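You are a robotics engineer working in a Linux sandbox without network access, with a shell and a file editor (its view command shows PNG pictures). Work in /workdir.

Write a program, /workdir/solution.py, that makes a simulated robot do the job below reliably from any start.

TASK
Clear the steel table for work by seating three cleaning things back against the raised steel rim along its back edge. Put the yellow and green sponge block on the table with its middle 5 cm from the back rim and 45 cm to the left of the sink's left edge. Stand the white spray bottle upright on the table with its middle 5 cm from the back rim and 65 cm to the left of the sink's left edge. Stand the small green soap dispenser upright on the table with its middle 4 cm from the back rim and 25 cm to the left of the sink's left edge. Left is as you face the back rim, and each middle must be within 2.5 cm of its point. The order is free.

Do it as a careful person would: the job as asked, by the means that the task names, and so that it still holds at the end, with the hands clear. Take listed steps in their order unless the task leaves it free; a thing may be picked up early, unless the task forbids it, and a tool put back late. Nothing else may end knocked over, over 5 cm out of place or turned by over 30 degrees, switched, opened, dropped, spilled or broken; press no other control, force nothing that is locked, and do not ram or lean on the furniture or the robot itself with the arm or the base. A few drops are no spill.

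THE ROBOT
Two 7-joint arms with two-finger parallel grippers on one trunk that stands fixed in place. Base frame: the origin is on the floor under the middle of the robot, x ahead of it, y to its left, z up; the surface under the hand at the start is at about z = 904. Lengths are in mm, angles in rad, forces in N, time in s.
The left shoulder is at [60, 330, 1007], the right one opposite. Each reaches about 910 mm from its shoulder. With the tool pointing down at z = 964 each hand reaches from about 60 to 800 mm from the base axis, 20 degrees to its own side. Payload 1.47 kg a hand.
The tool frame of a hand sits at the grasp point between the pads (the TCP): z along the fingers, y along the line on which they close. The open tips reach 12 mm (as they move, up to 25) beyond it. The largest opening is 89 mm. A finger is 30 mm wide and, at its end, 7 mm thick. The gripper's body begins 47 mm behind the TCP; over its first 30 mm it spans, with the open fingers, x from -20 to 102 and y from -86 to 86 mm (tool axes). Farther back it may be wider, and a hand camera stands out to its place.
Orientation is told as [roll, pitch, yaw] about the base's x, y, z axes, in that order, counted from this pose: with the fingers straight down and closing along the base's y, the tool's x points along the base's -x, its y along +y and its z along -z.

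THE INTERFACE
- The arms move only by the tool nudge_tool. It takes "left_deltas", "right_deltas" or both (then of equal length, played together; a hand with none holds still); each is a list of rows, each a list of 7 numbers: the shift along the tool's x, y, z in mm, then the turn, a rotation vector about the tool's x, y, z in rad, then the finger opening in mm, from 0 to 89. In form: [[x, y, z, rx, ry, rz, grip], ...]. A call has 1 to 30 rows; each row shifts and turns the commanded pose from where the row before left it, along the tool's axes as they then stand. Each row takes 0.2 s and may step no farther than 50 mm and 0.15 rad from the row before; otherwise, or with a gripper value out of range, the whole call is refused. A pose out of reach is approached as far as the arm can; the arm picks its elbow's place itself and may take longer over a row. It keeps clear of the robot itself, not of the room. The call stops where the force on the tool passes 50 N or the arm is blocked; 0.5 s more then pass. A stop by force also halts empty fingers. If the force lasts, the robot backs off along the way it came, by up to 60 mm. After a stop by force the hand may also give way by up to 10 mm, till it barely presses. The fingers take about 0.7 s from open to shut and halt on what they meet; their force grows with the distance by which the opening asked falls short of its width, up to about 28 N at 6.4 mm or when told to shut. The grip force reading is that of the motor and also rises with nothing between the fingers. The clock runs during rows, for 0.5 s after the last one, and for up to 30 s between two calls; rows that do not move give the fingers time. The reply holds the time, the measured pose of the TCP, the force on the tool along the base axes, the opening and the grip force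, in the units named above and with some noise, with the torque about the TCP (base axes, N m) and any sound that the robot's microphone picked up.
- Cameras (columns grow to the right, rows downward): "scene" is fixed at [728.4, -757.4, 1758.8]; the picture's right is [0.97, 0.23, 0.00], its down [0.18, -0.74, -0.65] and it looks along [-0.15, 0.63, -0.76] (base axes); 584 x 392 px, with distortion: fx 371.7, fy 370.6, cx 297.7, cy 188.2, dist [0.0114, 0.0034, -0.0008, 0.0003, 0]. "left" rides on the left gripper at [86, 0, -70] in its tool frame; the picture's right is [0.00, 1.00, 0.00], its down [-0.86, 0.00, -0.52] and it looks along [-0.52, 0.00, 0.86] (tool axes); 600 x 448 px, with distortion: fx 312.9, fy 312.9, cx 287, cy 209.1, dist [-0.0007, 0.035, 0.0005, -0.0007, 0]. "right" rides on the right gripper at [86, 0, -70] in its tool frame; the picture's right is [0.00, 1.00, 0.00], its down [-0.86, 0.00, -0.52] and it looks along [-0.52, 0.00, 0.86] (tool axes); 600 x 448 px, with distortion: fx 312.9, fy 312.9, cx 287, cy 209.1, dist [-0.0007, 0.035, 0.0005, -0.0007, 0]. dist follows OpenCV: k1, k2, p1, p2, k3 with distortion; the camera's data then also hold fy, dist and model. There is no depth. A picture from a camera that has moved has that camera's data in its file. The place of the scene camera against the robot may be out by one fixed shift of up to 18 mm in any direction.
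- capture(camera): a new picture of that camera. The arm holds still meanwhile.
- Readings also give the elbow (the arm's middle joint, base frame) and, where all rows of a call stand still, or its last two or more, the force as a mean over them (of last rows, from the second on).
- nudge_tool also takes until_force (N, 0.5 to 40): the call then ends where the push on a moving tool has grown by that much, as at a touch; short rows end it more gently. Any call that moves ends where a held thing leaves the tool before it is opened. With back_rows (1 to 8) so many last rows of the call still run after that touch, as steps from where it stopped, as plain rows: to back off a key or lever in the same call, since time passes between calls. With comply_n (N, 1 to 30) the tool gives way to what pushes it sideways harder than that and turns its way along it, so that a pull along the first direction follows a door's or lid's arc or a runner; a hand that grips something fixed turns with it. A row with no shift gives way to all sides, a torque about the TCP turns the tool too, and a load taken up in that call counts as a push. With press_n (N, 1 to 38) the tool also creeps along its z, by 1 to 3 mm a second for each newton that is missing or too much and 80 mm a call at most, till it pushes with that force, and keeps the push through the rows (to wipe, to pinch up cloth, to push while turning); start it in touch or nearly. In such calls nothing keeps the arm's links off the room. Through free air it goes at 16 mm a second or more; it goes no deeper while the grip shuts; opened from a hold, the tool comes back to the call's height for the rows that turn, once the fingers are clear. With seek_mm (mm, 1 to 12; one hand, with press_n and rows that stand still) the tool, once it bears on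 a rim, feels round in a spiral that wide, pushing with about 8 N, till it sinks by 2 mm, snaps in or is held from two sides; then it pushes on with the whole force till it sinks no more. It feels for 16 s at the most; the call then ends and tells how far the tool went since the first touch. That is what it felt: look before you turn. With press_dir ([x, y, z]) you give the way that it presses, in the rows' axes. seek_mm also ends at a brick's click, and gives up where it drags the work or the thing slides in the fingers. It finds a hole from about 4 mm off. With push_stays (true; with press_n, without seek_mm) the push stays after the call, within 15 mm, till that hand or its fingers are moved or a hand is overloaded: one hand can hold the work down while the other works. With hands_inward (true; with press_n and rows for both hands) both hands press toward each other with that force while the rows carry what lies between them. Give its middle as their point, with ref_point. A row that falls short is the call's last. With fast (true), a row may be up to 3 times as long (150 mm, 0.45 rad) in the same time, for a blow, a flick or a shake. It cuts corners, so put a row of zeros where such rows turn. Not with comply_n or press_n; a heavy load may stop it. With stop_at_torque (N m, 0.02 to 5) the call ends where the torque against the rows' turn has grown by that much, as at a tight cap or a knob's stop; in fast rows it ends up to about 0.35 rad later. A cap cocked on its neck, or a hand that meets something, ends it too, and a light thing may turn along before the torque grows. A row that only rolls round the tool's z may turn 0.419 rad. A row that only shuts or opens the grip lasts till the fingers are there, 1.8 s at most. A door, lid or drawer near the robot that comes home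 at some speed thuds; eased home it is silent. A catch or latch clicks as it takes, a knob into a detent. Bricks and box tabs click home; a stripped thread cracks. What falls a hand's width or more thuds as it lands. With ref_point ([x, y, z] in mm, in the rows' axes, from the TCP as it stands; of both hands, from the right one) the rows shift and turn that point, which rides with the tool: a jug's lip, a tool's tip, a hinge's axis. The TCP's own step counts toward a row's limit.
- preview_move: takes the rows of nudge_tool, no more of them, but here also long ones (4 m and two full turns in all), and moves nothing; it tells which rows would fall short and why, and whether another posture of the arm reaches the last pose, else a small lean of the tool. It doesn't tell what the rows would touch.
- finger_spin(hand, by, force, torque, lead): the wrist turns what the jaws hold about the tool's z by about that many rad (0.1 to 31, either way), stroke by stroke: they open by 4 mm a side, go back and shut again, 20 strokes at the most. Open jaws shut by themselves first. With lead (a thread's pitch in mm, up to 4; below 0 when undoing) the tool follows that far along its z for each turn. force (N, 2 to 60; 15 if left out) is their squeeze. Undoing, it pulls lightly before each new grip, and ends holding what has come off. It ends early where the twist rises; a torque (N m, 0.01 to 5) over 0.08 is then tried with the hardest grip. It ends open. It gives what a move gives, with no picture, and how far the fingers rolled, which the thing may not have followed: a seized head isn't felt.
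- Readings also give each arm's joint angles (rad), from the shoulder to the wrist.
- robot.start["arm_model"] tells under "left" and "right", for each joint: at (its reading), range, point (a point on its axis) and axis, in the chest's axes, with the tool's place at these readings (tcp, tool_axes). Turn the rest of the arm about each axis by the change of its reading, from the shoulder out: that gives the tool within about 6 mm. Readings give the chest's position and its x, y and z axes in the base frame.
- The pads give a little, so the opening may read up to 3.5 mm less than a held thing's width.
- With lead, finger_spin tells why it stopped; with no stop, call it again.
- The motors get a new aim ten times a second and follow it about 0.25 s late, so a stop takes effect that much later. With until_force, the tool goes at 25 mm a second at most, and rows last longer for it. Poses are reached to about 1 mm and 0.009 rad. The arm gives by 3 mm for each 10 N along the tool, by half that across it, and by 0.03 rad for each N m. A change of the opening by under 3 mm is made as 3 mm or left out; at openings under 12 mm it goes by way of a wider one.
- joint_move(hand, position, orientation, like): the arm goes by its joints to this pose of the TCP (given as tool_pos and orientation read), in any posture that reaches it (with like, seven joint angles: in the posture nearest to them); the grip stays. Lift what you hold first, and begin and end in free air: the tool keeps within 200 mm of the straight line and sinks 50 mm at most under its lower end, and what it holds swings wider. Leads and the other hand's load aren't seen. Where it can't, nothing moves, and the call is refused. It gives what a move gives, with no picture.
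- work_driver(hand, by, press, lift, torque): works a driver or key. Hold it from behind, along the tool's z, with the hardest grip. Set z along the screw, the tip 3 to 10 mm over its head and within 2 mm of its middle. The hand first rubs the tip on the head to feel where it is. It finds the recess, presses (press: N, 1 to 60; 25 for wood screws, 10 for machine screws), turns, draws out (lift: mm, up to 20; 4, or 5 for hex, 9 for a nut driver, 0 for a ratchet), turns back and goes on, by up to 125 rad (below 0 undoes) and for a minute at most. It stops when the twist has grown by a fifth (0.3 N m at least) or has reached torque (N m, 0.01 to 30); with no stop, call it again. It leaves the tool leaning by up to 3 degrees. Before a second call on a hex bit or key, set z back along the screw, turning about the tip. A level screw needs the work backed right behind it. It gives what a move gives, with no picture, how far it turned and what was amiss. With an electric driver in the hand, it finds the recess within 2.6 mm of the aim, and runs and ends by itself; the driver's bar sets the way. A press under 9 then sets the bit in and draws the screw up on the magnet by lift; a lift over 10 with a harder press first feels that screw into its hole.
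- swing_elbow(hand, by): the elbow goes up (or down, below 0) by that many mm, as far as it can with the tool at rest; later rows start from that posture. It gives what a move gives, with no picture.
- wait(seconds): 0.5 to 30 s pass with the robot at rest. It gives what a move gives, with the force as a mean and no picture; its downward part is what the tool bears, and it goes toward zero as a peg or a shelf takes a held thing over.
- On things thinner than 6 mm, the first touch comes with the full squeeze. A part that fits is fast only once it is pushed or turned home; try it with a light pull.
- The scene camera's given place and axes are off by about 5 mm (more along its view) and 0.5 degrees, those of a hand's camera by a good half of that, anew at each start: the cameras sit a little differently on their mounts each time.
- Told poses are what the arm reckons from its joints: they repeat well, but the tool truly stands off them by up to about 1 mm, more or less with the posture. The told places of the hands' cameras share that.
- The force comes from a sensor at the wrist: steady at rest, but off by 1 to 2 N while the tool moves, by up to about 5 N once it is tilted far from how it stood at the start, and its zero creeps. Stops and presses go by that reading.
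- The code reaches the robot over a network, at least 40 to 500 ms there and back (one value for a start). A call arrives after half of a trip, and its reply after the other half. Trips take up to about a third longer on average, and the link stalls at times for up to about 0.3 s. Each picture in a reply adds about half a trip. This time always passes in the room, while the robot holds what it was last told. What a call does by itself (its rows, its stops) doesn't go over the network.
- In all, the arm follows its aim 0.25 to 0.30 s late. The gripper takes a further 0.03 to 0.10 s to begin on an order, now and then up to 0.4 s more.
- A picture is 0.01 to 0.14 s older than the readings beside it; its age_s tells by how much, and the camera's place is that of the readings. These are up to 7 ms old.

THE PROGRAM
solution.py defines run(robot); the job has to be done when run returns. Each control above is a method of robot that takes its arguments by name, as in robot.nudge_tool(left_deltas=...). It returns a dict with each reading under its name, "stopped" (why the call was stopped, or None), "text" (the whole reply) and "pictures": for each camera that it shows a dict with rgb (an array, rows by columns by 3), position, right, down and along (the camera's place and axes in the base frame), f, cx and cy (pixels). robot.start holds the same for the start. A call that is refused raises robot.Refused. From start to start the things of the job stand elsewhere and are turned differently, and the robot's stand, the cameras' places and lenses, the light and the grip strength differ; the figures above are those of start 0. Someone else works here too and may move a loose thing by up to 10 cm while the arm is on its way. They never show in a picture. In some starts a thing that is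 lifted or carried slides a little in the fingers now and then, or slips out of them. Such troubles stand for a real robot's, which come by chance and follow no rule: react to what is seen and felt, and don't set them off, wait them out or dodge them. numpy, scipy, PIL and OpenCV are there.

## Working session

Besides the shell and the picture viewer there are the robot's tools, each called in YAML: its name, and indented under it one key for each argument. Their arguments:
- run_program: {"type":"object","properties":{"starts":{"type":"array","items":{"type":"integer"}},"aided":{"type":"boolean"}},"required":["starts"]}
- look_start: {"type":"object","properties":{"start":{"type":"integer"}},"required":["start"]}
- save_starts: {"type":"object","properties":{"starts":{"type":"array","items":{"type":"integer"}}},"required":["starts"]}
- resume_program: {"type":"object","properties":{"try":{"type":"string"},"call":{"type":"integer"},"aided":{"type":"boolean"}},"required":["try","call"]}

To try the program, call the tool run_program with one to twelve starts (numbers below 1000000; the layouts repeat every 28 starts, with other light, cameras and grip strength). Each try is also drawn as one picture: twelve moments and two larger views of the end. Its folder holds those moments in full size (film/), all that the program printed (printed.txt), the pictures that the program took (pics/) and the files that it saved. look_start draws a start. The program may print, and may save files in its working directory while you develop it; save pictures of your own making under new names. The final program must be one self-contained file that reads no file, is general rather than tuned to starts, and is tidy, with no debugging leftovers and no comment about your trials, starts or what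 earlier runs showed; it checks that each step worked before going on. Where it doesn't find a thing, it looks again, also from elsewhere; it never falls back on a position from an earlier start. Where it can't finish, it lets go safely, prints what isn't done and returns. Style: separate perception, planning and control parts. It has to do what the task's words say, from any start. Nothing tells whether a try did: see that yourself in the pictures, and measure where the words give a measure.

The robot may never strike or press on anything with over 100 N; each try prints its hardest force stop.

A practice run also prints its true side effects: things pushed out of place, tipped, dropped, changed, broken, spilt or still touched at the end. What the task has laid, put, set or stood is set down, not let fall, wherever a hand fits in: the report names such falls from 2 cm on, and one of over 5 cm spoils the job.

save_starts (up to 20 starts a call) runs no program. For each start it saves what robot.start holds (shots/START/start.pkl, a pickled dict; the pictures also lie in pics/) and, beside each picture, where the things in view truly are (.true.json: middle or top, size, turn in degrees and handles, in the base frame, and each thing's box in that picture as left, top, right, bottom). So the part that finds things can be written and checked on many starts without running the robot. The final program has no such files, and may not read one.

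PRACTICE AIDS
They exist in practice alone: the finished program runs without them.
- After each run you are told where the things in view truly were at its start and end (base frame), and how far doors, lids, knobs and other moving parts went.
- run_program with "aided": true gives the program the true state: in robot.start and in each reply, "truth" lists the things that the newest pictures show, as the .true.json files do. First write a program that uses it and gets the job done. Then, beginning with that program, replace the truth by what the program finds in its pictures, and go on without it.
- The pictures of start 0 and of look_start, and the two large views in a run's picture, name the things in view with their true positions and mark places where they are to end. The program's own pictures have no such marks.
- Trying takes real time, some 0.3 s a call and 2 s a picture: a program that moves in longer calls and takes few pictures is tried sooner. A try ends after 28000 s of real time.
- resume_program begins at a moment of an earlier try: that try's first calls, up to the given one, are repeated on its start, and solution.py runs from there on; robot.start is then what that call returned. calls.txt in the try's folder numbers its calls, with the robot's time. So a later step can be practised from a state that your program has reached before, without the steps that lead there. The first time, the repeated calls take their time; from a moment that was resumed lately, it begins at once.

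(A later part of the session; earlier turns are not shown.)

```bash
cd /workdir && cat src/30_plan.py src/40_control.py
```

```text
# ======================================================================================
# Planning
# ======================================================================================

CAMERA_ON_TOP = np.diag([1.0, -1.0, -1.0])
OPEN = 89.0
HOVER_Z = TABLE_Z + 340          # the hand passes over everything on the table at this height
STAND_OFF = 85.0                 # straight run of the hand up to a thing and away from it
CARRY_LIFT = 16.0                # things are carried just clear of the table and of flat litter
RIM_GAP = {SPRAY: 13.0, SOAP: 13.0, SPONGE: 9.0}


def tool_frame(way):
    """A waypoint is (x, y, z, heading, lean, tilt); tilt 0 points down, and the camera is on top."""
    return Frame(way[:3], turn(2, way[3]) @ turn(0, way[4]) @ turn(1, -way[5]) @ CAMERA_ON_TOP)


def waypoint(tool, near=0.0):
    """The waypoint of a tool pose, with its heading within half a turn of `near`."""
    M = tool.R @ CAMERA_ON_TOP
    heading = np.arctan2(-M[0, 1], M[1, 1])
    lean, tilt = np.arcsin(np.clip(M[2, 1], -1, 1)), np.arctan2(M[2, 0], M[2, 2])
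    return np.array([*tool.p, near + wrap(heading - near), lean, tilt])


def moved(way, by):
    return np.concatenate([way[:3] + by, way[3:]])


def backed_off(way, distance):
    return moved(way, -distance * tool_frame(way).R[:, 2])


def between(start, end, step, angle_step):
    """Evenly spaced waypoints after `start`, up to `end`."""
    change = end - start
    count = max(1, np.linalg.norm(change[:3]) / step, np.abs(change[3:]).sum() / angle_step)
    count = int(np.ceil(count))
    return [start + change * k / count for k in range(1, count + 1)]


class Arm:
    """Kinematics of one arm, and the postures that its controller takes along a tool path."""

    LIMIT_MARGIN = np.array([0.2, 0.15, 0.2, 0.1, 0.2, 0.15, 0.3])
    HOME_POSTURE = [0.0, -0.8, 0.0, 1.7, 0.0, 1.4, 0.0]

    def __init__(self, hand, start):
        model, chest = start["arm_model"][hand], Frame(start["chest position"], np.transpose(start["chest axes"]))
        self.hand, self.limits = hand, np.array(model["range"])
        self._set_axes(chest.outward(model["point"]), np.array(model["axis"]) @ chest.R.T)
        self.tool = chest * Frame(model["tcp"], np.transpose(model["tool_axes"]))
        self.tool, _, _, points, axes = self.forward(-np.array(model["at"]))
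        self._set_axes(points, axes)
        self.shoulder = self.points[1]
        wrist = self.tool.inward(self.points[5])
        self.wrist_back, self.wrist_aside = -wrist[2], np.hypot(*wrist[:2])
        self.span = sum(np.linalg.norm(self.points[i] - self.points[3]) for i in (1, 5))
        self.home = np.array([400.0, 0.9 * self.shoulder[1], TABLE_Z + 510, 0, 0, 48 * DEG])

    def _set_axes(self, points, axes):
        self.points, self.axes = points, axes / np.linalg.norm(axes, axis=1)[:, None]
        self.cross = np.array([np.cross(np.eye(3), axis) for axis in self.axes])
        self.cross2 = self.cross @ self.cross

    def forward(self, q):
        """The tool pose, each link's rotation and shift, and each joint's point and axis."""
        turns = np.eye(3) + np.sin(q)[:, None, None] * self.cross + (1 - np.cos(q))[:, None, None] * self.cross2
        R, t, points = np.empty((8, 3, 3)), np.zeros((8, 3)), np.empty((7, 3))
        R[0] = np.eye(3)
        for i in range(7):
            points[i] = R[i] @ self.points[i] + t[i]
            R[i + 1] = R[i] @ turns[i]
            t[i + 1] = points[i] - R[i + 1] @ self.points[i]
        return Frame(t[7], R[7]) * self.tool, R, t, points, np.einsum("nij,nj->ni", R[:7], self.axes)

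    def step_to(self, q, target):
        """The posture after the least joint motion to a nearby tool pose; None if there is none."""
        for _ in range(8):
            tool, _, _, points, axes = self.forward(q)
            E = target.R @ tool.R.T
            error = np.concatenate([(target.p - tool.p) / 1000, (E - E.T)[[2, 0, 1], [1, 2, 0]] / 2])
            if np.abs(error[:3]).max() < 5e-4 and np.abs(error[3:]).max() < 2e-3:
                return q
            lever = (tool.p - points) / 1000
            sweep = axes[:, [1, 2, 0]] * lever[:, [2, 0, 1]] - axes[:, [2, 0, 1]] * lever[:, [1, 2, 0]]
            J = np.hstack([sweep, axes]).T
            q = q + J.T @ np.linalg.solve(J @ J.T + 1e-4 * np.eye(6), error)
        return None

    def follow(self, q, tools):
        """The postures along tool poses; None where the arm stretches, jerks or nears a joint limit."""
        low = np.minimum(self.limits[:, 0] + self.LIMIT_MARGIN, q - 0.02)
        high = np.maximum(self.limits[:, 1] - self.LIMIT_MARGIN, q + 0.02)
        postures = []
        for tool in tools:
            after = self.step_to(q, tool)
            if after is None or np.any(after < low) or np.any(after > high) or np.abs(after - q).max() > 0.6:
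                return None
            q = after
            postures.append(q)
        return postures

    def home_posture(self):
        q = np.array(self.HOME_POSTURE)
        for way in between(waypoint(self.forward(q)[0]), self.home, 25, 0.1):
            q = self.step_to(q, tool_frame(way))
        return q

    def spheres(self, q, opening):
        """Centres and radii of the spheres that fill the arm (first) and its hand."""
        tool, R, t, _, _ = self.forward(q)
        link = ARM_SPHERES[:, 0].astype(int)
        arm = np.einsum("nij,nj->ni", R[link], ARM_SPHERES[:, 1:4] + self.shoulder) + t[link]
        hand = np.vstack([PALM_SPHERES, finger_spheres(opening)])
        return np.vstack([arm, tool.outward(hand[:, :3])]), np.concatenate([ARM_SPHERES[:, 4], hand[:, 3]])

    def strain(self, positions, directions):
        """A cost of tool poses that grows as the arm stretches, folds or reaches backward."""
        to_shoulder = self.shoulder - (positions - self.wrist_back * directions)
        along = np.sum(to_shoulder * directions, axis=-1)
        across = np.sqrt(np.maximum(np.sum(to_shoulder ** 2, axis=-1) - along ** 2, 0))
        wrist = np.hypot(along, across - self.wrist_aside)
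        outward = (positions - self.shoulder)[..., :2]
        forward = np.sum(outward * directions[..., :2], axis=-1) / np.linalg.norm(outward, axis=-1)
        cost = (np.maximum(wrist - 560, 0) / 50) ** 2 + (np.maximum(340 - wrist, 0) / 70) ** 2
        cost = cost + 5 * np.maximum(0.3 - forward, 0) ** 2
        return np.where((wrist > self.span - 7) | (wrist < 170), np.inf, cost)


class World:
    """What stands where: the bench frame, the job's things, litter and the arms' postures."""

    def __init__(self, arms):
        self.arms, self.bench, self.things, self.litter, self.postures = arms, None, {}, [], {}

    def with_thing(self, name, pose):
        other = World(self.arms)
        other.bench, other.litter, other.postures = self.bench, self.litter, self.postures
        other.things = {**self.things, name: pose}
        return other

    def miss(self, name):
        """How far a thing's middle is from its goal; infinite if it does not stand as it should."""
        pose = self.things.get(name)
        if pose is None or pose.R[2, 2] < 0.95:
            return np.inf
        return np.linalg.norm(self.bench.inward(pose.outward(SHAPES[name].middle))[:2] - GOALS[name])

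    def obstacles(self, skip=None):
        """Triples (solid, pose, margin)."""
        found = [(STAND, Frame(), 20)]
        if self.bench is not None:
            found += [(TABLE_TOP, self.bench, 1), (BACK_RIM, self.bench, 4), (FITTINGS, self.bench, 15)]
        found += [(SHAPES[name].solid, pose, 12) for name, pose in self.things.items() if name != skip]
        return found + [(Solid([post(0, 0, r, 0, h)]), on_table(x, y), 4) for x, y, r, h in self.litter]

    def hits(self, points, radii, skip=None):
        return any(solid.touches(pose.inward(points), radii + margin) for solid, pose, margin in self.obstacles(skip))

    def arm_is_clear(self, arm, postures, opening, skip=None):
        """Whether an arm keeps off the room, itself and the other arm; only its hand may near `skip`."""
        spheres = [arm.spheres(q, opening) for q in postures]
        centres, radii = np.array([c for c, _ in spheres]), spheres[0][1]
        if self.hits(centres.reshape(-1, 3), np.tile(radii, len(postures)), skip):
            return False
        links = len(ARM_SPHERES)
        if skip in self.things:
            points = self.things[skip].inward(centres[:, :links].reshape(-1, 3))
            if SHAPES[skip].solid.touches(points, np.tile(radii[:links], len(postures)) + 10):
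                return False
        upper, lower = np.flatnonzero(ARM_SPHERES[:, 0] <= 2), np.arange(links - 6, len(radii))
        gaps = np.linalg.norm(centres[:, upper, None] - centres[:, None, lower], axis=-1)
        if (gaps < radii[upper, None] + radii[lower] + 10).any():
            return False
        other = next(hand for hand in HANDS if hand != arm.hand)
        other_centres, other_radii = self.arms[other].spheres(self.postures[other], OPEN)
        large, other_large = radii > 12, other_radii > 12
        gaps = np.linalg.norm(centres[:, large, None] - other_centres[other_large], axis=-1)
        return not (gaps < radii[large, None] + other_radii[other_large] + 35).any()

    def load_is_clear(self, arm, postures, name, poses):
        """Whether a carried thing keeps off everything but the table's top."""
        hull = SHAPES[name].hull[::2]
        points = np.array([pose.outward(hull) for pose in poses])
        for solid, pose, margin in self.obstacles(name):
            flat = pose.inward(points.reshape(-1, 3))
            if solid is not TABLE_TOP and solid.touches(flat, np.full(len(flat), 1.5 * margin)):
                return False
        upper = np.flatnonzero(ARM_SPHERES[:, 0] <= 5)
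        for q, cloud in zip(postures, points):
            centres, radii = arm.spheres(q, OPEN)
            if (np.linalg.norm(cloud[:, None] - centres[upper], axis=-1) < radii[upper] + 10).any():
                return False
        return True

    def trace(self, arm, q, ways, opening, skip=None, load=None):
        """The posture at the end of a path, or None if it is not safe. `load` is the pose of `skip` in the tool."""
        for start, end in zip(ways, ways[1:]):
            tools = [tool_frame(way) for way in between(start, end, 22, 0.1)]
            postures = arm.follow(q, tools)
            if postures is None:
                return None
            if load is None:
                if not self.arm_is_clear(arm, postures, opening, skip):
                    return None
            else:
                bare = self.with_thing(skip, None)
                del bare.things[skip]
                if not (bare.arm_is_clear(arm, postures, opening)
                        and bare.load_is_clear(arm, postures, skip, [tool * load for tool in tools])):
                    return None
            q = postures[-1]
        return q

    def route(self, arm, q, start, end, opening):
        """A safe way for the empty hand: (waypoints from start to end, last posture), or None."""
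        def overhead(way):
            inward = (arm.shoulder - way[:3]) * (1, 1, 0)
            inward /= np.linalg.norm(inward)
            if way[2] > HOVER_Z:
                return [[]]
            return [[moved(way, pull * inward + rise * UP)] for rise, pull in (
                (HOVER_Z - way[2], 0), (HOVER_Z - way[2], 70), (100, 0), (100, 90), (HOVER_Z - way[2], 160),
                (HOVER_Z - way[2] + 60, -60))] + [[]]

        swings = [[]] + [[np.array([arm.shoulder[0] + 480, y, HOVER_Z + 30, end[3], 0, min(end[5], 50 * DEG)])]
                         for y in (0.5 * arm.shoulder[1], arm.shoulder[1])]
        for swing, leave, arrive in product(swings, overhead(start), overhead(end)):
            ways = [start] + leave + swing + arrive + [end]
            last = self.trace(arm, q, ways, opening)
            if last is not None:
                return ways, last
        return None


# A grasp holds the tool at `seat` in the thing's frame. The hand comes in with `opening`;
# once the jaws have shut to `width`, the thing is at `load` in the tool's frame.
Grasp = namedtuple("Grasp", "seat opening width load cost")


def keeps_off(solid, tool, opening, margin, run=0.0):
    """Whether the hand keeps off a solid on a straight run up to `tool` (in the solid's frame)."""
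    hand = np.vstack([PALM_SPHERES, finger_spheres(opening)])
    backs = np.arange(0, run + 1, 6.0)
    points = np.vstack([tool.outward(hand[:, :3] - back * UP) for back in backs])
    return not solid.touches(points, np.tile(hand[:, 3], len(backs)) + margin)


def neck_grasps(name, height, tilts):
    """Grasps from the side on a bottle's neck and collar, clear of its trigger or pump."""
    shape, grasps = SHAPES[name], []
    for heading, (tilt, cost) in product(np.arange(-120, 121, 10) * DEG, tilts):
        seat = tool_frame(backed_off(np.array([0, 0, height, heading, 0, tilt * DEG]), 11))
        if keeps_off(shape.solid, seat, 66, 4, STAND_OFF) and all(keeps_off(shape.head, seat, g, 4) for g in (31, 43, 55)):
            grasps.append(Grasp(seat, 66.0, 31.0, seat.inverse(), cost))
    return grasps


def sponge_grasps():
    """Grasps across the sponge's width; skewed or leaning ones reach farther but cost more."""
    grasps = []
    for side, tilt, back, skew, lean in product((0, np.pi), (10, 25, 38, 48, 56, 62), (0, 16),
                                                (0, -10, 10, -18, 18), (0, -10, 10)):
        if lean and (not back or not skew):
            continue
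        way = np.array([0, 0, 0, side, lean * DEG, tilt * DEG])
        tips = [(x, y * (g / 2 + 7), finger_reach(g)) for x in (-15, 15) for y in (-1, 1) for g in (OPEN, 50)]
        way[2] = 4 - tool_frame(way).outward(tips)[:, 2].min()
        way[0] = -np.cos(side) * (back + 8 * np.sin(tilt * DEG))
        held = tool_frame(way)
        seat = Frame(R=turn(2, skew * DEG)) * held
        cost = back / 25 + (skew / 11) ** 2 + 0.5 * abs(lean) + max(tilt - 50, 0) / 12
        grasps.append(Grasp(seat, OPEN, 46.0, held.inverse(), cost))
    return grasps


GRASPS = {
    SPRAY: neck_grasps(SPRAY, 195, [(80, 0), (70, 0.5), (90, 0.4), (60, 1.5)]),
    SOAP: neck_grasps(SOAP, 127, [(70, 0), (60, 0.4), (78, 0.3), (50, 1.0)]),
    SPONGE: sponge_grasps(),
}

# A move: the arm goes by `reach` to the stand-off of `entry`, takes the thing at `seat`,
# follows `carry` and sets it down at `place`, where its pose is `target`.
Move = namedtuple("Move", "name arm grasp reach entry seat carry place target final")


class Planner:
    """Finds the next pick-and-place: arm, grasp, way across the table and place."""

    TRIES = 60

    def __init__(self, world):
        self.world, self.picks = world, {}

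    def goal_pose(self, name, yaw, spare=0.0):
        """The pose at the goal, drawn back as far as the thing needs to clear the rim, and that distance."""
        bench, shape = self.world.bench, SHAPES[name]
        R = turn(2, yaw - bench.yaw)
        foot = (shape.hull[shape.hull[:, 2] < RIM_HEIGHT] - shape.middle) @ R.T
        x, y = GOALS[name]
        back = max(x + foot[:, 0].max() + RIM_GAP[name], spare)
        return bench * Frame((np.array([x - back, y, 0]) - R @ shape.middle) * (1, 1, 0), R), back

    @staticmethod
    def strains(arm, name, pose, held=False):
        """The arm's strain for each grasp of a thing at a pose."""
        tools = [g.load.inverse() if held else g.seat for g in GRASPS[name]]
        positions, directions = np.array([t.p for t in tools]), np.array([t.R[:, 2] for t in tools])
        return arm.strain(pose.outward(positions), directions @ pose.R.T)

    def goal_targets(self, name):
        """Pairs (cost, pose): near the point and flat against the rim is best."""
        targets = []
        for yaw in np.arange(0, 360, 10) * DEG + self.world.bench.yaw:
            pose, back = self.goal_pose(name, yaw)
            askew = abs(np.cos(yaw - self.world.bench.yaw)) * (name != SPONGE)
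            if back < 17:
                targets.append(((back / 8) ** 2 + 2 * askew, pose))
            if back < 4:
                targets.append((2 + 2 * askew, self.goal_pose(name, yaw, 8)[0]))
        return targets

    def options(self, name, targets):
        """Rows (cost, arm, grasp index, target) within reach at both ends, cheapest first."""
        pose, rows = self.world.things[name], []
        own = np.array([g.cost for g in GRASPS[name]])
        for arm in self.world.arms.values():
            picking = own + self.strains(arm, name, pose)
            for extra, target in targets:
                costs = picking + self.strains(arm, name, target, held=True) + extra + 0.4 * pose.angle_to(target)
                rows += [(costs[i], arm, i, target) for i in np.flatnonzero(np.isfinite(costs))]
        return sorted(rows, key=lambda row: row[0])

    def pick(self, name, arm, grasp):
        """(reach, entry, seat, posture at the seat) from the arm's home, or None."""
        world, pose = self.world, self.world.things[name]
        seat = waypoint(pose * grasp.seat, np.arctan2(*(pose.p - arm.shoulder)[1::-1]))
        entry = seat
        before = backed_off(entry, STAND_OFF)
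        hand = np.vstack([PALM_SPHERES, finger_spheres(grasp.opening)])
        if any(world.hits(tool_frame(way).outward(hand[:, :3]), hand[:, 3], name) for way in (entry, before)):
            return None
        found = world.route(arm, world.postures[arm.hand], arm.home, before, grasp.opening)
        q = found and world.trace(arm, found[1], [before, entry, seat], grasp.opening, name)
        return None if q is None else (found[0], entry, seat, q)

    def carries(self, name, seat, place):
        """Ways from seat to place: low and straight, low round things, and last over low things."""
        bench = self.world.bench
        for lift in (CARRY_LIFT, 3 * CARRY_LIFT):
            start, end = moved(seat, lift * UP), moved(place, lift * UP)
            last = moved(end, -45 * bench.R[:, 0])
            yield [start, last, end]
            yield [start, np.r_[start[:3], last[3:]], last, end]
            yield [start, np.r_[last[:3], start[3:]], last, end]
            spots = [bench.outward((x, y, 0)) for x in (-110, -220, -330, -440, -550) for y in range(100, 1000, 110)]
            lengths = [np.linalg.norm((s - start[:3])[:2]) + np.linalg.norm((s - last[:3])[:2]) for s in spots]
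            for index in np.argsort(lengths)[:14]:
                for share in (0.5, 0.0, 1.0):
                    via = start + share * (last - start)
                    via[:2] = spots[index][:2]
                    yield [start, via, last, end]

    def carry(self, name, arm, q, seat, place, grasp, load):
        """A safe way for the held thing from seat to place from which the hand can leave, or None."""
        world = self.world
        after = world.with_thing(name, tool_frame(place) * load)
        hull = SHAPES[name].hull[::3]
        tries = 0
        for ways in self.carries(name, seat, place):
            tools = [tool_frame(w) for a, b in zip(ways, ways[1:]) for w in between(a, b, 25, 0.2)]
            points = np.vstack([(tool * load).outward(hull) for tool in tools])
            if world.hits(points, np.full(len(points), 2.0), name):
                continue
            end = world.trace(arm, q, [seat] + ways + [place], grasp.width, name, load)
            away = backed_off(place, STAND_OFF)
            end = None if end is None else after.trace(arm, end, [place, away], grasp.width + 14, name)
            if end is not None and after.route(arm, end, away, arm.home, grasp.width + 14):
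                return ways
            tries += 1
            if tries == 8:
                break
        return None

    def move(self, name, targets, final, tries):
        """The cheapest safe move of a thing to one of the targets, or None."""
        world, failures = self.world, {}
        for _, arm, index, target in self.options(name, targets):
            grasp, key = GRASPS[name][index], (name, arm.hand, index)
            if self.picks.get(key, ()) is None or failures.get(key, 0) >= 2:
                continue
            tool = target * grasp.load.inverse()
            hand = np.vstack([PALM_SPHERES, finger_spheres(grasp.width + 14)])
            points = target.outward(SHAPES[name].hull)
            if world.hits(tool.outward(hand[:, :3]), hand[:, 3], name) or world.hits(
                    points[points[:, 2] > TABLE_Z + 3], np.zeros(np.sum(points[:, 2] > TABLE_Z + 3)), name):
                continue
            tries -= 1
            if tries < 0:
                return None
            if key not in self.picks:
                self.picks[key] = self.pick(name, arm, grasp)
                if self.picks[key] is None:
                    continue
            reach, entry, seat, q = self.picks[key]
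            place = waypoint(tool, np.arctan2(*(target.p - arm.shoulder)[1::-1]))
            carry = self.carry(name, arm, q, seat, place, grasp, grasp.load)
            if carry is not None:
                return Move(name, arm, grasp, reach, entry, seat, carry, place, target, final)
            failures[key] = failures.get(key, 0) + 1
        return None

    def direct(self, name, tries=TRIES):
        return self.move(name, self.goal_targets(name), True, tries)

    def staged(self, name):
        """A move to a free spot from which the thing can be taken anew and brought to its goal."""
        world, ranked = self.world, []
        arms, pose = world.arms.values(), world.things[name]
        own = np.array([g.cost for g in GRASPS[name]])
        goals = self.goal_targets(name)
        first = {arm: own + self.strains(arm, name, pose) for arm in arms}
        second = {arm: own + np.min([cost + self.strains(arm, name, target, held=True) for cost, target in goals], axis=0)
                  for arm in arms}
        others = [other.p for key, other in world.things.items() if key != name]
        for x, y, yaw in product((-200, -290, -380, -470), range(130, 900, 90), np.arange(0, 360, 30) * DEG):
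            spot = world.bench * Frame((x, y, 0), turn(2, yaw))
            if min([np.linalg.norm(spot.p - p) for p in others], default=np.inf) < 170:
                continue
            there = {arm: self.strains(arm, name, spot) for arm in arms}
            cost = sum(min(np.min(step[arm] + there[arm]) for arm in arms) for step in (first, second))
            if np.isfinite(cost):
                ranked.append((cost + np.linalg.norm(spot.p - pose.p) / 250 + 0.4 * pose.angle_to(spot), spot))
        for _, spot in sorted(ranked, key=lambda row: row[0])[:25]:
            move = self.move(name, [(0.0, spot)], False, 10)
            if move and Planner(world.with_thing(name, spot)).direct(name, 12):
                return move
        return None

    def next_move(self, pending):
        """The move to make now, the tallest thing first, or None."""
        for search in (self.direct, self.staged):
            for name in pending:
                move = search(name)
                if move:
                    return move
        return None


# ======================================================================================
# Control
# ======================================================================================

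class Trouble(Exception):
    """A step did not go as planned."""


class Driver:
    """Turns waypoints into robot calls, checks that they were reached and keeps the latest readings."""

    FREE, CARRY, NEAR, CREEP = 36.0, 13.0, 8.0, 1.2        # mm per row

    def __init__(self, robot):
        self.robot, self.reading = robot, robot.start
        self.heading = dict.fromkeys(HANDS, 0.0)
        self.asked = dict.fromkeys(HANDS, OPEN)

    def tool(self, hand):
        turned = Rotation.from_euler("xyz", self.reading[hand + "_orientation"]).as_matrix()
        return Frame(self.reading[hand + "_tool_pos"], turned @ np.diag([-1.0, 1.0, -1.0]))

    def way(self, hand):
        return waypoint(self.tool(hand), self.heading[hand])

    def posture(self, hand):
        return np.array(self.reading[hand + "_joint angles"])

    def opening(self, hand):
        return self.reading[hand + "_opening"]

    def squeeze(self, hand):
        return self.reading[hand + "_finger_force"]

    def lift_force(self, hand):
        return self.reading[hand + "_force"][2]

    def picture(self, camera):
        return self.robot.capture(camera=camera)["pictures"][camera]

    def send(self, hand, rows, **options):
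        """Plays rows; tells why the call was stopped, if it was."""
        self.reading = self.robot.nudge_tool(**{hand + "_deltas": [[float(v) for v in row] for row in rows]}, **options)
        return self.reading["stopped"]

    def slide(self, hand, end, step, **options):
        """Moves straight to a waypoint, easing in and out; tells why it stopped early, if it did."""
        start = self.way(hand)
        count = len(between(start, end, step, min(0.13, 0.007 * step + 0.01)))
        pace = np.concatenate([[0.3, 0.7], np.ones(count - 2), [0.7, 0.3]]) if count > 3 else np.ones(count)
        ways = start + np.outer(np.cumsum(pace) / pace.sum(), end - start)
        for chunk in np.array_split(ways, -(-len(ways) // 30)):
            rows, last = [], self.tool(hand)
            for tool in map(tool_frame, chunk):
                change = last.inverse() * tool
                rows.append([*change.p, *Rotation.from_matrix(change.R).as_rotvec(), self.asked[hand]])
                last = tool
            stopped = self.send(hand, rows, **options)
            self.heading[hand] = chunk[len(chunk) // 2 if stopped else -1][3]
            if stopped:
                return stopped
            tool = self.tool(hand)
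            if np.linalg.norm(tool.p - last.p) > 9 or tool.angle_to(last) > 0.08:
                return "the arm fell short"
        return None

    def follow(self, hand, ways, step, **options):
        for way in ways:
            stopped = self.slide(hand, way, step, **options)
            if stopped:
                raise Trouble(f"{hand} arm: {stopped}")

    def grip(self, hand, opening, rows=1):
        """Brings the fingers to an opening, evenly over so many rows."""
        openings = np.linspace(self.opening(hand), opening, rows + 1)[1:]
        self.asked[hand] = opening
        self.send(hand, [[0] * 6 + [np.clip(g, 0, OPEN)] for g in [*openings, opening, opening]])

    def take_posture(self, hand, way, posture):
        tool = tool_frame(way)
        orientation = Rotation.from_matrix(tool.R @ np.diag([-1.0, 1.0, -1.0])).as_euler("xyz")
        self.reading = self.robot.joint_move(hand=hand, position=tool.p.tolist(), orientation=orientation.tolist(),
                                             like=posture.tolist())
        self.heading[hand] = way[3]
```

```bash
cd /workdir && cat dev/aid1.py dev/data.py dev/tp1.py dev/tplan.py dev/diag.py
```

```text
import pickle,time,builtins
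LOG=open('log.txt','w')
def print(*a): builtins.print(*a,file=LOG,flush=True)
np.set_printoptions(precision=1,suppress=True,linewidth=200)
class Rec:
    def __init__(s,robot): s.r=robot; s.start=robot.start; s.Refused=robot.Refused; s.truth={}; s.note(robot.start); s.shots=[]; s.last=robot.start
    def note(s,r):
        for t in r.get('truth',[]): s.truth[t['name']]=t
    def __getattr__(s,n):
        f=getattr(s.r,n)
        def g(**k):
            r=f(**k); s.note(r)
            if n=='capture': s.shots.append(dict(cam=k['camera'],pic=r['pictures'][k['camera']],truth=dict(s.truth),reading={a:b for a,b in s.last.items() if a not in('pictures','truth','text')},tag=s.tag))
            elif 'clock' in r:
                s.last=r; h='left' if 'left_deltas' in k or k.get('hand')=='left' else 'right'
                extra=[l for l in r['text'].split('\n') if not l.startswith(('left','right','clock','chest'))]
                print('   ',r['clock'],h[0],r[h+'_tool_pos'],'F',r[h+'_force'],'M',r[h+'_moment'],'g',r[h+'_opening'],r[h+'_finger_force'],s.show(),*extra)
            return r
        return g
    tag=''; watch=None
    def show(s):
        t=s.truth.get(s.watch)
        return '' if t is None else (t['centre'],t.get('yaw'),t.get('tilt'))
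def true_pose(n,t):
    c=np.array(t['centre'],float)
    if n==SPONGE:
        k=np.array(t['corners']); e=[k[1]-k[0],k[2]-k[1]]; e=max(e,key=np.linalg.norm); yaw=np.arctan2(e[1],e[0])
    else: yaw=np.radians(t['yaw']+180)
    f=on_table(c[0],c[1],yaw); return f.shifted(-(f.R@SHAPES[n].middle)*(1,1,0))
CARRY_LIFT=32.
def run(robot):
    r=Rec(robot); d=Driver(r)
    arms={h:Arm(h,robot.start) for h in HANDS}; w=World(arms)
    def sync(): w.postures={h:d.posture(h) for h in HANDS}
    def upd():
        for n in SHAPES:
            if n in r.truth: w.things[n]=true_pose(n,r.truth[n])
    def shot(c,tag): r.tag=tag; d.picture(c)
    try:
        for h,a in arms.items():
            sync(); best=None
            for near in (3,-3):
                s=waypoint(d.tool(h),near); ways=[s,moved(s,UP*max(0,1230-s[2])),a.home]
                q=w.trace(a,d.posture(h),ways,OPEN)
                if q is not None and (best is None or abs(q[6])<best[0]): best=abs(q[6]),ways
            d.heading[h]=best[1][0][3]; d.follow(h,best[1][1:],d.FREE); d.take_posture(h,a.home,a.home_posture())
        for c in ('left','right','scene'): shot(c,'survey')
        T=r.truth['steel table top']['top']; w.bench=on_table(T[0]+340,T[1]-470)
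        pending=list(SHAPES)
        for it in range(6):
            if not pending: break
            sync(); upd(); m=Planner(w).next_move(pending)
            if m is None: print('NO PLAN'); break
            h=m.arm.hand; n=m.name; g=m.grasp; r.watch=n
            print('MOVE',n,h,m.final,np.degrees(m.seat[3:]),np.degrees(m.place[3:]))
            d.asked[h]=g.opening; d.follow(h,m.reach[1:],d.FREE)
            p0=w.things[n]; shot(h,'standoff '+n); upd()
            if np.linalg.norm(p0.p-w.things[n].p)<5:
                d.follow(h,[backed_off(m.entry,40)],d.NEAR); shot(h,'near '+n); upd()
            if np.linalg.norm(p0.p-w.things[n].p)>5:
                print('MOVED',p0.p,w.things[n].p,np.degrees(w.things[n].yaw)); d.follow(h,m.reach[::-1],d.FREE); d.take_posture(h,m.arm.home,m.arm.home_posture()); continue
            d.follow(h,[m.entry],d.NEAR); shot(h,'entry '+n)
            d.grip(h,44 if n==SPONGE else 0,3)
            shot(h,'gripped '+n); rel0=d.tool(h).inward(r.truth[n]['centre'])
            try:
                d.follow(h,m.carry[:1],4); shot(h,'lifted '+n)
                for a,b in zip(m.carry,m.carry[1:]):
                    for way in between(a,b,70,0.5):
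                        d.follow(h,[way],d.CARRY)
                        rel=d.tool(h).inward(r.truth[n]['centre'])
                        if np.linalg.norm(rel-rel0)>3: print('SLID',n,d.tool(h).R@(rel-rel0),rel-rel0,r.truth[n].get('tilt')); rel0=rel; shot(h,'slid '+n)
                shot(h,'held '+n)
            except Trouble as e:
                print('TROUBLE',e); shot(h,'lost '+n); shot('scene','lost '+n); d.send(h,[[0]*6+[0]]*5); shot(h,'lost '+n); print(r.truth[n]); break
            print('lower',d.slide(h,moved(m.place,-3*UP),d.CREEP,until_force={SPRAY:5,SOAP:3,SPONGE:3}[n]))
            d.grip(h,d.opening(h)+8 if n!=SPONGE else 72,3)
            if n!=SPONGE: d.follow(h,[m.place],2); d.grip(h,56,2)
            away=backed_off(d.way(h),STAND_OFF); d.follow(h,[away],d.NEAR); shot(h,'placed '+n); upd(); sync()
            print('PLACED',n,'miss %.1f'%w.miss(n),'planned',m.target.p,np.degrees(m.target.yaw),'is',w.things[n].p,np.degrees(w.things[n].yaw))
            ways,_=w.route(m.arm,d.posture(h),away,m.arm.home,d.opening(h)); d.follow(h,ways[1:],d.FREE); d.grip(h,OPEN); d.take_posture(h,m.arm.home,m.arm.home_posture())
            if m.final: pending.remove(n)
        for c in ('left','right','scene'): shot(c,'end')
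    finally:
        pickle.dump((robot.start,r.shots),open('shots.pkl','wb'))
import pickle,glob,sys
import numpy as np
def true_pose(n,t):
    c=np.array(t['centre'],float)
    if n==SPONGE:
        k=np.array(t['corners']); e=max([k[1]-k[0],k[2]-k[1]],key=np.linalg.norm); yaw=np.arctan2(e[1],e[0])
    else: yaw=np.radians(t['yaw']+180)
    f=Frame((c[0],c[1],c[2]-{SPRAY:135,SOAP:68.4,SPONGE:16}[n]),turn(2,yaw)); return f.shifted(-(f.R@SHAPES[n].middle)*(1,1,0))
def shots(pattern='runs/01[0-3]*'):
    for f in sorted(glob.glob(pattern+'/shots.pkl')):
        st,sh=pickle.load(open(f,'rb'))
        yield f.split('/')[1],st,sh
exec(''.join(open(f'src/{n}.py').read() for n in ('00_head','10_shapes','20_perception'))); exec(open('dev/data.py').read())
import time
np.set_printoptions(precision=1,suppress=True,linewidth=200)
for name,st,sh in shots('runs/01[023]*'):
    T=sh[-1]['truth']['steel table top']['top']; O=np.array([T[0]+340,T[1]-470,904.])
    t0=time.time(); V=[View(x['pic']) for x in sh if x['cam']!='scene' and x['tag']=='survey']; truth=[x for x in sh if x['tag']=='survey'][-1]['truth']
    k=find_sink(V); b=find_bench(V); t1=time.time()
    line='%-12s sink %s %.1f bench %s '%(name,(k.p-O)[:2],k.yaw/DEG,None if b is None else ((b.p-O)[:2],round(b.yaw/DEG,1)))
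    b=b or k
    f=find_things(V,b)
    for n in SHAPES:
        P=true_pose(n,truth[n])
        line+='| %s '%n[:3]+('-' if n not in f else '%s %d'%((f[n].p-P.p)[:2].round(),wrap((f[n].yaw-P.yaw)*(1+(n==SPONGE)))/DEG/(1+(n==SPONGE))))
    print(line.replace('array',''),[tuple(int(v) for v in l) for l in find_litter(V,b)],'%.1f %.1f'%(t1-t0,time.time()-t1))
import sys,time,json,pickle
exec(''.join(open(f'src/{n}.py').read() for n in ('00_head','10_shapes','30_plan')))
np.set_printoptions(precision=2,suppress=True,linewidth=200)
def truth_world(s):
    d=pickle.load(open(f'shots/{s}/start.pkl','rb')); t={}
    for c in ['scene','left','right']:
        for x in json.load(open(f'shots/{s}/pics/000_{c}.true.json'))['things']: t[x['name']]=x
    arms={h:Arm(h,d) for h in HANDS}; w=World(arms)
    T=t['steel table top']['top']; w.bench=on_table(T[0]+340,T[1]-470)
    for n in SHAPES:
        c=t[n]['centre']; w.things[n]=on_table(c[0],c[1]-3*(n==SPRAY),np.pi/2)
    w.litter=[(T[0]+220,T[1]+410,37,30)]
    if 'red jar lid' in t: w.litter.append((*t['red jar lid']['centre'][:2],27,7))
    w.postures={h:a.home_posture() for h,a in arms.items()}
    return w
def solve(w,verbose=True):
    pending=list(SHAPES); n=0
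    while pending and n<7:
        t0=time.time(); m=Planner(w).next_move(pending); n+=1
        if m is None:
            print('   FAIL',pending,round(time.time()-t0,1),[w.things[k].p[:2].round() for k in pending]); return False
        w=w.with_thing(m.name,m.target)
        if verbose: print('  ',m.name[:6],m.arm.hand[0],'final' if m.final else 'STAGE','seat',m.seat[:3].round(),np.degrees(m.seat[3:]).round(),'place',m.place[:3].round(),np.degrees(m.place[3:4]).round(),'yaw',round(np.degrees(m.target.yaw)),'via',len(m.reach),len(m.carry),'lift',round(m.carry[0][2]-m.seat[2]),'miss %.0f'%w.miss(m.name),'cost %.1f'%m.grasp.cost,'t %.1f'%(time.time()-t0))
        if m.final: pending.remove(m.name)
    return True
if __name__=='__main__':


    for s in map(int,sys.argv[1:]):
        w=truth_world(s); print(s,w.bench.p[:2]); solve(w)

import sys,collections
src=open('dev/tplan.py').read().split("if __name__")[0]; exec(src)
why=['']
def follow(self,q,tools):
    low = np.minimum(self.limits[:, 0] + self.LIMIT_MARGIN, q - 0.02); high = np.maximum(self.limits[:, 1] - self.LIMIT_MARGIN, q + 0.02); P=[]
    for tool in tools:
        after=self.step_to(q,tool)
        if after is None: why[0]='reach'; return None
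        b=(after<low)|(after>high)
        if b.any(): why[0]='limit%d'%(np.argmax(b)+1); return None
        if np.abs(after-q).max()>0.6: why[0]='jerk%d'%(np.argmax(np.abs(after-q))+1); return None
        q=after; P.append(q)
    return P
Arm.follow=follow
names={id(TABLE_TOP):'table',id(BACK_RIM):'rim',id(FITTINGS):'fit',id(STAND):'stand',**{id(SHAPES[n].solid):n[:5] for n in SHAPES}}
t0=Solid.touches
def touches(self,p,r):
    x=t0(self,p,r)
    if x: why[0]='hit '+names.get(id(self),'litter')+' r%d'%r[np.argmin(self.distance(p)-r)]
    return x
Solid.touches=touches
a0=World.arm_is_clear
def aic(self,*a,**k):
    w=why[0]; why[0]='self/other'; x=a0(self,*a,**k)
    if x: why[0]=w
    return x
World.arm_is_clear=aic
p0=Planner.pick;c0=Planner.carry
def pick(self,name,arm,g):
    x=p0(self,name,arm,g)
    if x is None: print('     pick',name[:5],arm.hand[0],np.degrees(waypoint(self.world.things[name]*g.seat)[3:]).round(),why[0])
    return x
def carry(self,name,arm,q,seat,place,*a):
    x=c0(self,name,arm,q,seat,place,*a)
    if x is None: print('     carry',name[:5],arm.hand[0],np.degrees(seat[3:]).round(),place[:2].round(),np.degrees(place[3]).round(),why[0])
    return x
Planner.pick=pick;Planner.carry=carry
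w=truth_world(int(sys.argv[1])); print(w.bench.p,{n:t.p for n,t in w.things.items()})
if len(sys.argv)>2:
    n=[k for k in SHAPES if k.startswith(sys.argv[2])][0]; p=Planner(w); print(len(p.options(n,p.goal_targets(n)))); print(p.direct(n,25) is not None)
else: solve(w)
```

```bash
cd /workdir && cat mont.py && ls runs/013_start14 runs/013_start14/pics | head -70 && cat runs/013_start14/log.txt | head -70
```

```text
import sys,cv2,numpy as np
def montage(files,out,cols=3,labels=None,scale=1):
    ims=[cv2.imread(f) if isinstance(f,str) else f for f in files]
    ims=[cv2.resize(i,None,fx=scale,fy=scale,interpolation=cv2.INTER_AREA if scale<1 else cv2.INTER_CUBIC) for i in ims]
    h=max(i.shape[0] for i in ims);w=max(i.shape[1] for i in ims)
    rows=(len(ims)+cols-1)//cols
    M=np.zeros((rows*h,cols*w,3),np.uint8)
    for k,i in enumerate(ims):
        i=i.copy()
        if labels: cv2.putText(i,str(labels[k]),(5,20),0,0.7,(0,0,255),2)
        M[k//cols*h:k//cols*h+i.shape[0],k%cols*w:k%cols*w+i.shape[1]]=i
    cv2.imwrite(out,M)
runs/013_start14:
calls.txt
film
film.png
log.txt
pics
printed.txt
shots.pkl
solution.py

runs/013_start14/pics:
000_left.json
000_left.png
000_right.json
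000_right.png
000_scene.json
000_scene.png
012_left.json
012_left.png
014_right.json
014_right.png
015_scene.json
015_scene.png
019_left.json
019_left.png
021_left.json
021_left.png
024_left.json
024_left.png
026_left.json
026_left.png
029_left.json
029_left.png
046_left.json
046_left.png
056_left.json
056_left.png
065_left.json
065_left.png
067_left.json
067_left.png
070_left.json
070_left.png
072_left.json
072_left.png
074_left.json
074_left.png
086_left.json
086_left.png
095_left.json
095_left.png
104_left.json
104_left.png
106_left.json
106_left.png
108_left.json
108_left.png
110_left.json
110_left.png
113_left.json
113_left.png
116_left.json
116_left.png
124_left.json
124_left.png
130_left.json
130_left.png
136_left.json
136_left.png
137_right.json
    0.9 l [384.7, 435.2, 1251.3] F [0.1, 0.0, 0.1] M [0.0, 0.01, 0.0] g 88.9 0.0 
    5.0 l [392.5, 364.3, 1335.3] F [0.2, 0.1, 0.0] M [-0.02, 0.03, 0.01] g 88.9 0.0 
    9.0 l [400.3, 296.3, 1414.4] F [-0.2, -0.1, 0.1] M [0.02, -0.01, 0.0] g 88.9 0.0 
    10.1 l [400.4, 297.6, 1414.2] F [-0.3, -0.1, 0.0] M [0.03, -0.04, 0.01] g 88.9 0.0 
    11.4 r [319.3, -23.0, 1230.0] F [0.0, 0.0, 0.0] M [0.01, 0.01, -0.01] g 88.9 0.0 
    15.6 r [360.8, -163.7, 1324.8] F [-0.6, 0.4, 0.7] M [-0.09, -0.09, -0.04] g 88.9 0.1 
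    19.5 r [400.1, -297.4, 1415.3] F [-1.6, 1.6, -1.2] M [-0.16, -0.29, -0.18] g 88.9 0.0 
    20.5 r [399.6, -296.9, 1414.1] F [-1.5, 1.6, -1.0] M [-0.16, -0.27, -0.18] g 88.9 0.1 
MOVE spray bottle left True [130.   0.  70.] [-50.   0.  70.]
    27.9 l [360.8, 549.2, 1244.1] F [0.1, -0.4, 0.1] M [0.0, -0.01, -0.03] g 65.9 0.2 ([303.0, 621.0, 1039.0], -90.0, 0)
    29.9 l [360.6, 548.9, 1131.6] F [0.1, -0.2, 0.0] M [0.01, 0.01, 0.0] g 65.9 0.1 ([303.0, 621.0, 1039.0], -90.0, 0)
    32.5 l [333.8, 580.7, 1116.4] F [0.0, 0.0, 0.2] M [-0.03, -0.03, 0.0] g 65.9 0.1 ([303.0, 621.0, 1039.0], -90.0, 0)
    35.2 l [309.9, 609.9, 1102.2] F [0.2, -0.2, 0.0] M [0.0, 0.0, 0.01] g 65.9 0.1 ([303.0, 621.0, 1039.0], -90.0, 0)
    37.6 l [309.9, 609.8, 1102.2] F [0.2, -0.4, 0.0] M [0.0, 0.0, 0.0] g 32.4 27.3 ([303.0, 621.0, 1039.0], -90.0, 0)
    40.8 l [309.6, 610.1, 1135.2] F [0.1, -0.1, -7.8] M [-0.08, -0.08, -0.02] g 32.4 27.9 ([303.0, 621.0, 1072.0], -90.0, 0)
    43.3 l [337.2, 598.3, 1133.4] F [0.2, 0.0, -7.9] M [-0.11, -0.03, 0.03] g 32.4 27.7 ([336.0, 610.0, 1070.0], -115.0, 0)
    45.4 l [363.8, 583.9, 1135.3] F [-0.1, 0.0, -7.8] M [-0.1, 0.02, -0.01] g 32.4 27.7 ([368.0, 595.0, 1072.0], -142.0, 0)
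    47.5 l [391.3, 571.6, 1135.1] F [0.1, -0.1, -7.7] M [-0.09, 0.05, -0.01] g 32.4 27.6 ([400.0, 581.0, 1072.0], -167.0, 0)
    49.7 l [418.6, 558.7, 1135.4] F [0.1, 0.0, -7.7] M [-0.02, 0.08, -0.02] g 32.4 28.1 ([430.0, 563.0, 1072.0], 167.0, 0)
    51.9 l [445.5, 544.9, 1133.8] F [-0.1, 0.1, -7.5] M [0.03, 0.13, -0.03] g 32.4 27.6 ([458.0, 544.0, 1071.0], 142.0, 0)
    54.3 l [472.6, 532.9, 1135.1] F [-0.4, -0.1, -8.1] M [0.07, 0.07, 0.01] g 32.4 27.8 ([483.0, 526.0, 1072.0], 116.0, 0)
    56.4 l [500.4, 520.3, 1135.0] F [-0.2, -0.1, -8.0] M [0.1, 0.04, 0.0] g 32.4 28.3 ([507.0, 510.0, 1071.0], 90.0, 0)
    58.5 l [556.8, 495.4, 1134.4] F [-0.2, -0.3, -7.7] M [0.13, 0.05, 0.01] g 32.4 27.5 ([564.0, 484.0, 1071.0], 90.0, 0)
    60.6 l [614.2, 470.9, 1134.7] F [-0.1, 0.1, -7.7] M [0.12, 0.07, -0.03] g 32.4 27.5 ([621.0, 460.0, 1071.0], 90.0, 0)
    62.9 l [671.1, 445.6, 1134.8] F [-0.2, -0.3, -7.8] M [0.13, 0.05, 0.02] g 32.4 27.5 ([678.0, 435.0, 1070.0], 88.0, 0)
    65.8 l [728.1, 420.9, 1135.7] F [0.1, -0.1, -7.9] M [0.1, 0.06, -0.02] g 32.4 27.7 ([735.0, 410.0, 1071.0], 88.0, 1)
    67.7 l [773.2, 420.3, 1134.4] F [0.0, -0.3, -8.0] M [0.11, 0.04, 0.01] g 32.4 27.3 ([780.0, 410.0, 1070.0], 88.0, 0)
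    72.0 l [773.6, 421.1, 1116.9] F [-0.1, -0.6, -7.8] M [0.15, 0.05, 0.03] g 32.4 27.8 ([780.0, 410.0, 1053.0], 88.0, 0)
    75.8 l [772.9, 419.5, 1103.4] F [0.3, -0.8, -3.4] M [0.13, 0.02, 0.0] g 32.4 27.5 ([780.0, 409.0, 1039.0], 88.0, 0) stopped in row 15 (left hand): the force on the tool changed by as much as was asked; the commanded pose now lies on the row's line, as far along as the tool got
lower stopped in row 15 (left hand): the force on the tool changed by as much as was asked; the commanded pose now lies on the row's line, as far along as the tool got
    78.1 l [772.7, 419.7, 1103.5] F [-0.2, -0.1, 0.0] M [0.05, -0.01, 0.0] g 40.7 0.1 ([780.0, 408.0, 1039.0], 88.0, 0)
    79.0 l [773.9, 421.3, 1102.7] F [-0.1, -0.2, 0.1] M [0.06, -0.01, 0.01] g 40.7 0.1 ([780.0, 408.0, 1039.0], 88.0, 0)
    81.8 l [773.9, 421.3, 1102.8] F [-0.2, -0.4, 0.2] M [0.08, 0.0, 0.04] g 55.4 0.2 ([780.0, 408.0, 1039.0], 88.0, 0)
    85.1 l [723.0, 482.3, 1131.3] F [0.0, -0.4, 0.1] M [0.07, 0.0, 0.01] g 55.4 0.0 ([780.0, 408.0, 1039.0], 88.0, 0)
PLACED spray bottle miss 2.0 planned [780. 413. 904.] -90.00000000000001 is [780.1 411.  904. ] -91.99999999999999
    87.3 l [722.7, 481.2, 1244.2] F [-0.2, -0.3, 0.1] M [0.08, 0.0, 0.02] g 55.4 0.0 ([780.0, 408.0, 1039.0], 88.0, 0)
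    90.8 l [400.2, 296.8, 1412.6] F [0.3, 0.2, 0.0] M [0.02, 0.04, -0.01] g 55.4 0.1 ([780.0, 408.0, 1039.0], 88.0, 0)
    92.5 l [400.0, 296.5, 1413.0] F [-0.1, -0.3, 0.0] M [0.06, -0.01, 0.03] g 88.9 0.0 ([780.0, 408.0, 1039.0], 88.0, 0)
    94.4 l [400.0, 297.0, 1414.2] F [-0.4, -0.2, 0.3] M [0.03, -0.01, 0.01] g 88.9 0.0 ([780.0, 408.0, 1039.0], 88.0, 0)
MOVE soap dispenser left True [-20.   0.  78.] [-20.   0.  78.]
    101.1 l [239.6, -43.4, 1242.5] F [-0.4, -0.3, 0.1] M [0.06, 0.0, 0.03] g 65.5 0.0 ([329.0, -76.0, 972.0], -90.0, 0)
    103.4 l [240.4, -43.5, 1051.6] F [-0.4, -0.3, 0.4] M [0.07, 0.03, 0.04] g 65.5 0.0 ([329.0, -76.0, 972.0], -90.0, 0)
    106.0 l [281.7, -59.6, 1041.3] F [-0.2, -0.3, 0.2] M [0.06, 0.02, 0.02] g 65.5 0.0 ([329.0, -76.0, 972.0], -90.0, 0)
    108.7 l [318.7, -72.3, 1033.4] F [-0.2, -0.1, 0.2] M [0.05, 0.01, 0.0] g 65.5 0.1 ([329.0, -76.0, 972.0], -90.0, 0)
    111.1 l [318.7, -72.2, 1033.4] F [-0.3, -0.1, 0.3] M [0.06, 0.02, -0.02] g 31.0 27.7 ([329.0, -76.0, 972.0], -90.0, 0)
    114.1 l [318.8, -72.2, 1065.1] F [-0.2, -0.3, -2.6] M [0.06, 0.03, 0.02] g 31.0 27.8 ([329.0, -76.0, 1004.0], -90.0, 0)
    116.5 l [378.6, -60.1, 1064.7] F [-0.3, -0.2, -2.6] M [0.07, 0.04, 0.02] g 31.0 27.4 ([389.0, -63.0, 1004.0], -90.0, 1)
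    118.7 l [437.4, -47.0, 1065.7] F [-0.6, -0.2, -2.6] M [0.07, 0.03, 0.03] g 31.0 27.6 ([448.0, -51.0, 1005.0], -90.0, 0)
    120.8 l [497.7, -35.7, 1065.0] F [-0.5, -0.4, -2.6] M [0.06, 0.03, 0.04] g 31.0 27.6 ([508.0, -39.0, 1004.0], -90.0, 0)
    122.9 l [556.3, -23.0, 1065.2] F [-0.4, -0.3, -2.4] M [0.07, 0.05, 0.03] g 31.0 27.6 ([566.0, -27.0, 1004.0], -90.0, 0)
    125.0 l [615.7, -11.1, 1066.2] F [-0.4, -0.2, -2.5] M [0.07, 0.05, 0.02] g 31.0 27.5 ([626.0, -14.0, 1005.0], -90.0, 1)
    127.2 l [676.1, 2.2, 1064.6] F [-0.4, -0.2, -2.7] M [0.06, 0.02, 0.02] g 31.0 27.9 ([686.0, -2.0, 1004.0], -90.0, 0)
    129.3 l [734.2, 12.9, 1065.9] F [-0.3, -0.4, -2.4] M [0.07, 0.06, 0.03] g 31.0 27.8 ([744.0, 9.0, 1005.0], -90.0, 0)
    132.0 l [780.7, 14.3, 1065.9] F [-0.2, -0.2, -2.7] M [0.05, 0.02, 0.01] g 31.0 27.6 ([791.0, 11.0, 1005.0], -90.0, 0)
    136.2 l [780.1, 14.3, 1047.7] F [-0.1, -0.2, -2.5] M [0.06, 0.06, 0.0] g 31.0 27.9 ([791.0, 11.0, 987.0], -90.0, 0)
    140.1 l [779.1, 14.1, 1033.2] F [-0.1, 0.0, -0.1] M [0.07, 0.02, 0.0] g 31.0 27.4 ([789.0, 10.0, 972.0], -90.0, 0) stopped in row 16 (left hand): the force on the tool changed by as much as was asked; the commanded pose now lies on the row's line, as far along as the tool got
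lower stopped in row 16 (left hand): the force on the tool changed by as much as was asked; the commanded pose now lies on the row's line, as far along as the tool got
    142.6 l [779.1, 13.8, 1032.5] F [-0.2, -0.1, 0.2] M [0.06, 0.02, 0.0] g 39.2 0.0 ([789.0, 10.0, 972.0], -90.0, 0)
    143.6 l [779.8, 15.0, 1033.4] F [-0.3, -0.3, 0.0] M [0.05, 0.0, 0.03] g 39.2 0.0 ([789.0, 10.0, 972.0], -90.0, 0)
    145.5 l [779.7, 14.8, 1033.6] F [-0.4, -0.3, 0.1] M [0.05, 0.0, 0.03] g 56.2 0.0 ([789.0, 10.0, 972.0], -90.0, 0)
    148.8 l [701.8, 42.5, 1050.4] F [-0.3, -0.2, 0.2] M [0.06, 0.01, 0.02] g 56.2 0.1 ([789.0, 10.0, 972.0], -90.0, 0)
PLACED soap dispenser miss 1.0 planned [790.  10. 904.] 90.0 is [789.  10. 904.] 90.0
    151.4 l [637.6, 70.8, 1243.8] F [-0.5, -0.4, -0.1] M [0.05, -0.03, 0.04] g 56.2 0.0 ([789.0, 10.0, 972.0], -90.0, 0)
    154.9 l [399.3, 296.7, 1414.5] F [-0.2, 0.1, 0.3] M [0.01, 0.01, -0.03] g 56.2 0.1 ([789.0, 10.0, 972.0], -90.0, 0)
    156.7 l [399.3, 296.7, 1414.5] F [-0.1, 0.1, 0.2] M [0.01, 0.01, -0.02] g 88.9 0.1 ([789.0, 10.0, 972.0], -90.0, 0)
    158.0 l [399.7, 297.3, 1413.8] F [-0.2, 0.0, 0.3] M [0.01, 0.01, -0.02] g 88.9 0.1 ([789.0, 10.0, 972.0], -90.0, 0)
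MOVE sponge left True [-90.   0.  25.] [-0.  0. 25.]
    162.6 l [303.3, 110.9, 1244.5] F [-0.1, -0.2, 0.3] M [0.05, 0.0, -0.01] g 88.9 0.1 ([304.0, 72.0, 920.0], None, None)
    165.1 l [305.0, 110.6, 1011.4] F [-0.3, -0.3, 0.4] M [0.06, -0.03, 0.01] g 88.9 0.0 ([304.0, 72.0, 920.0], None, None)
    167.7 l [303.4, 93.0, 970.6] F [-0.1, -0.1, 0.5] M [0.06, -0.01, 0.0] g 88.9 0.1 ([304.0, 72.0, 920.0], None, None)
```

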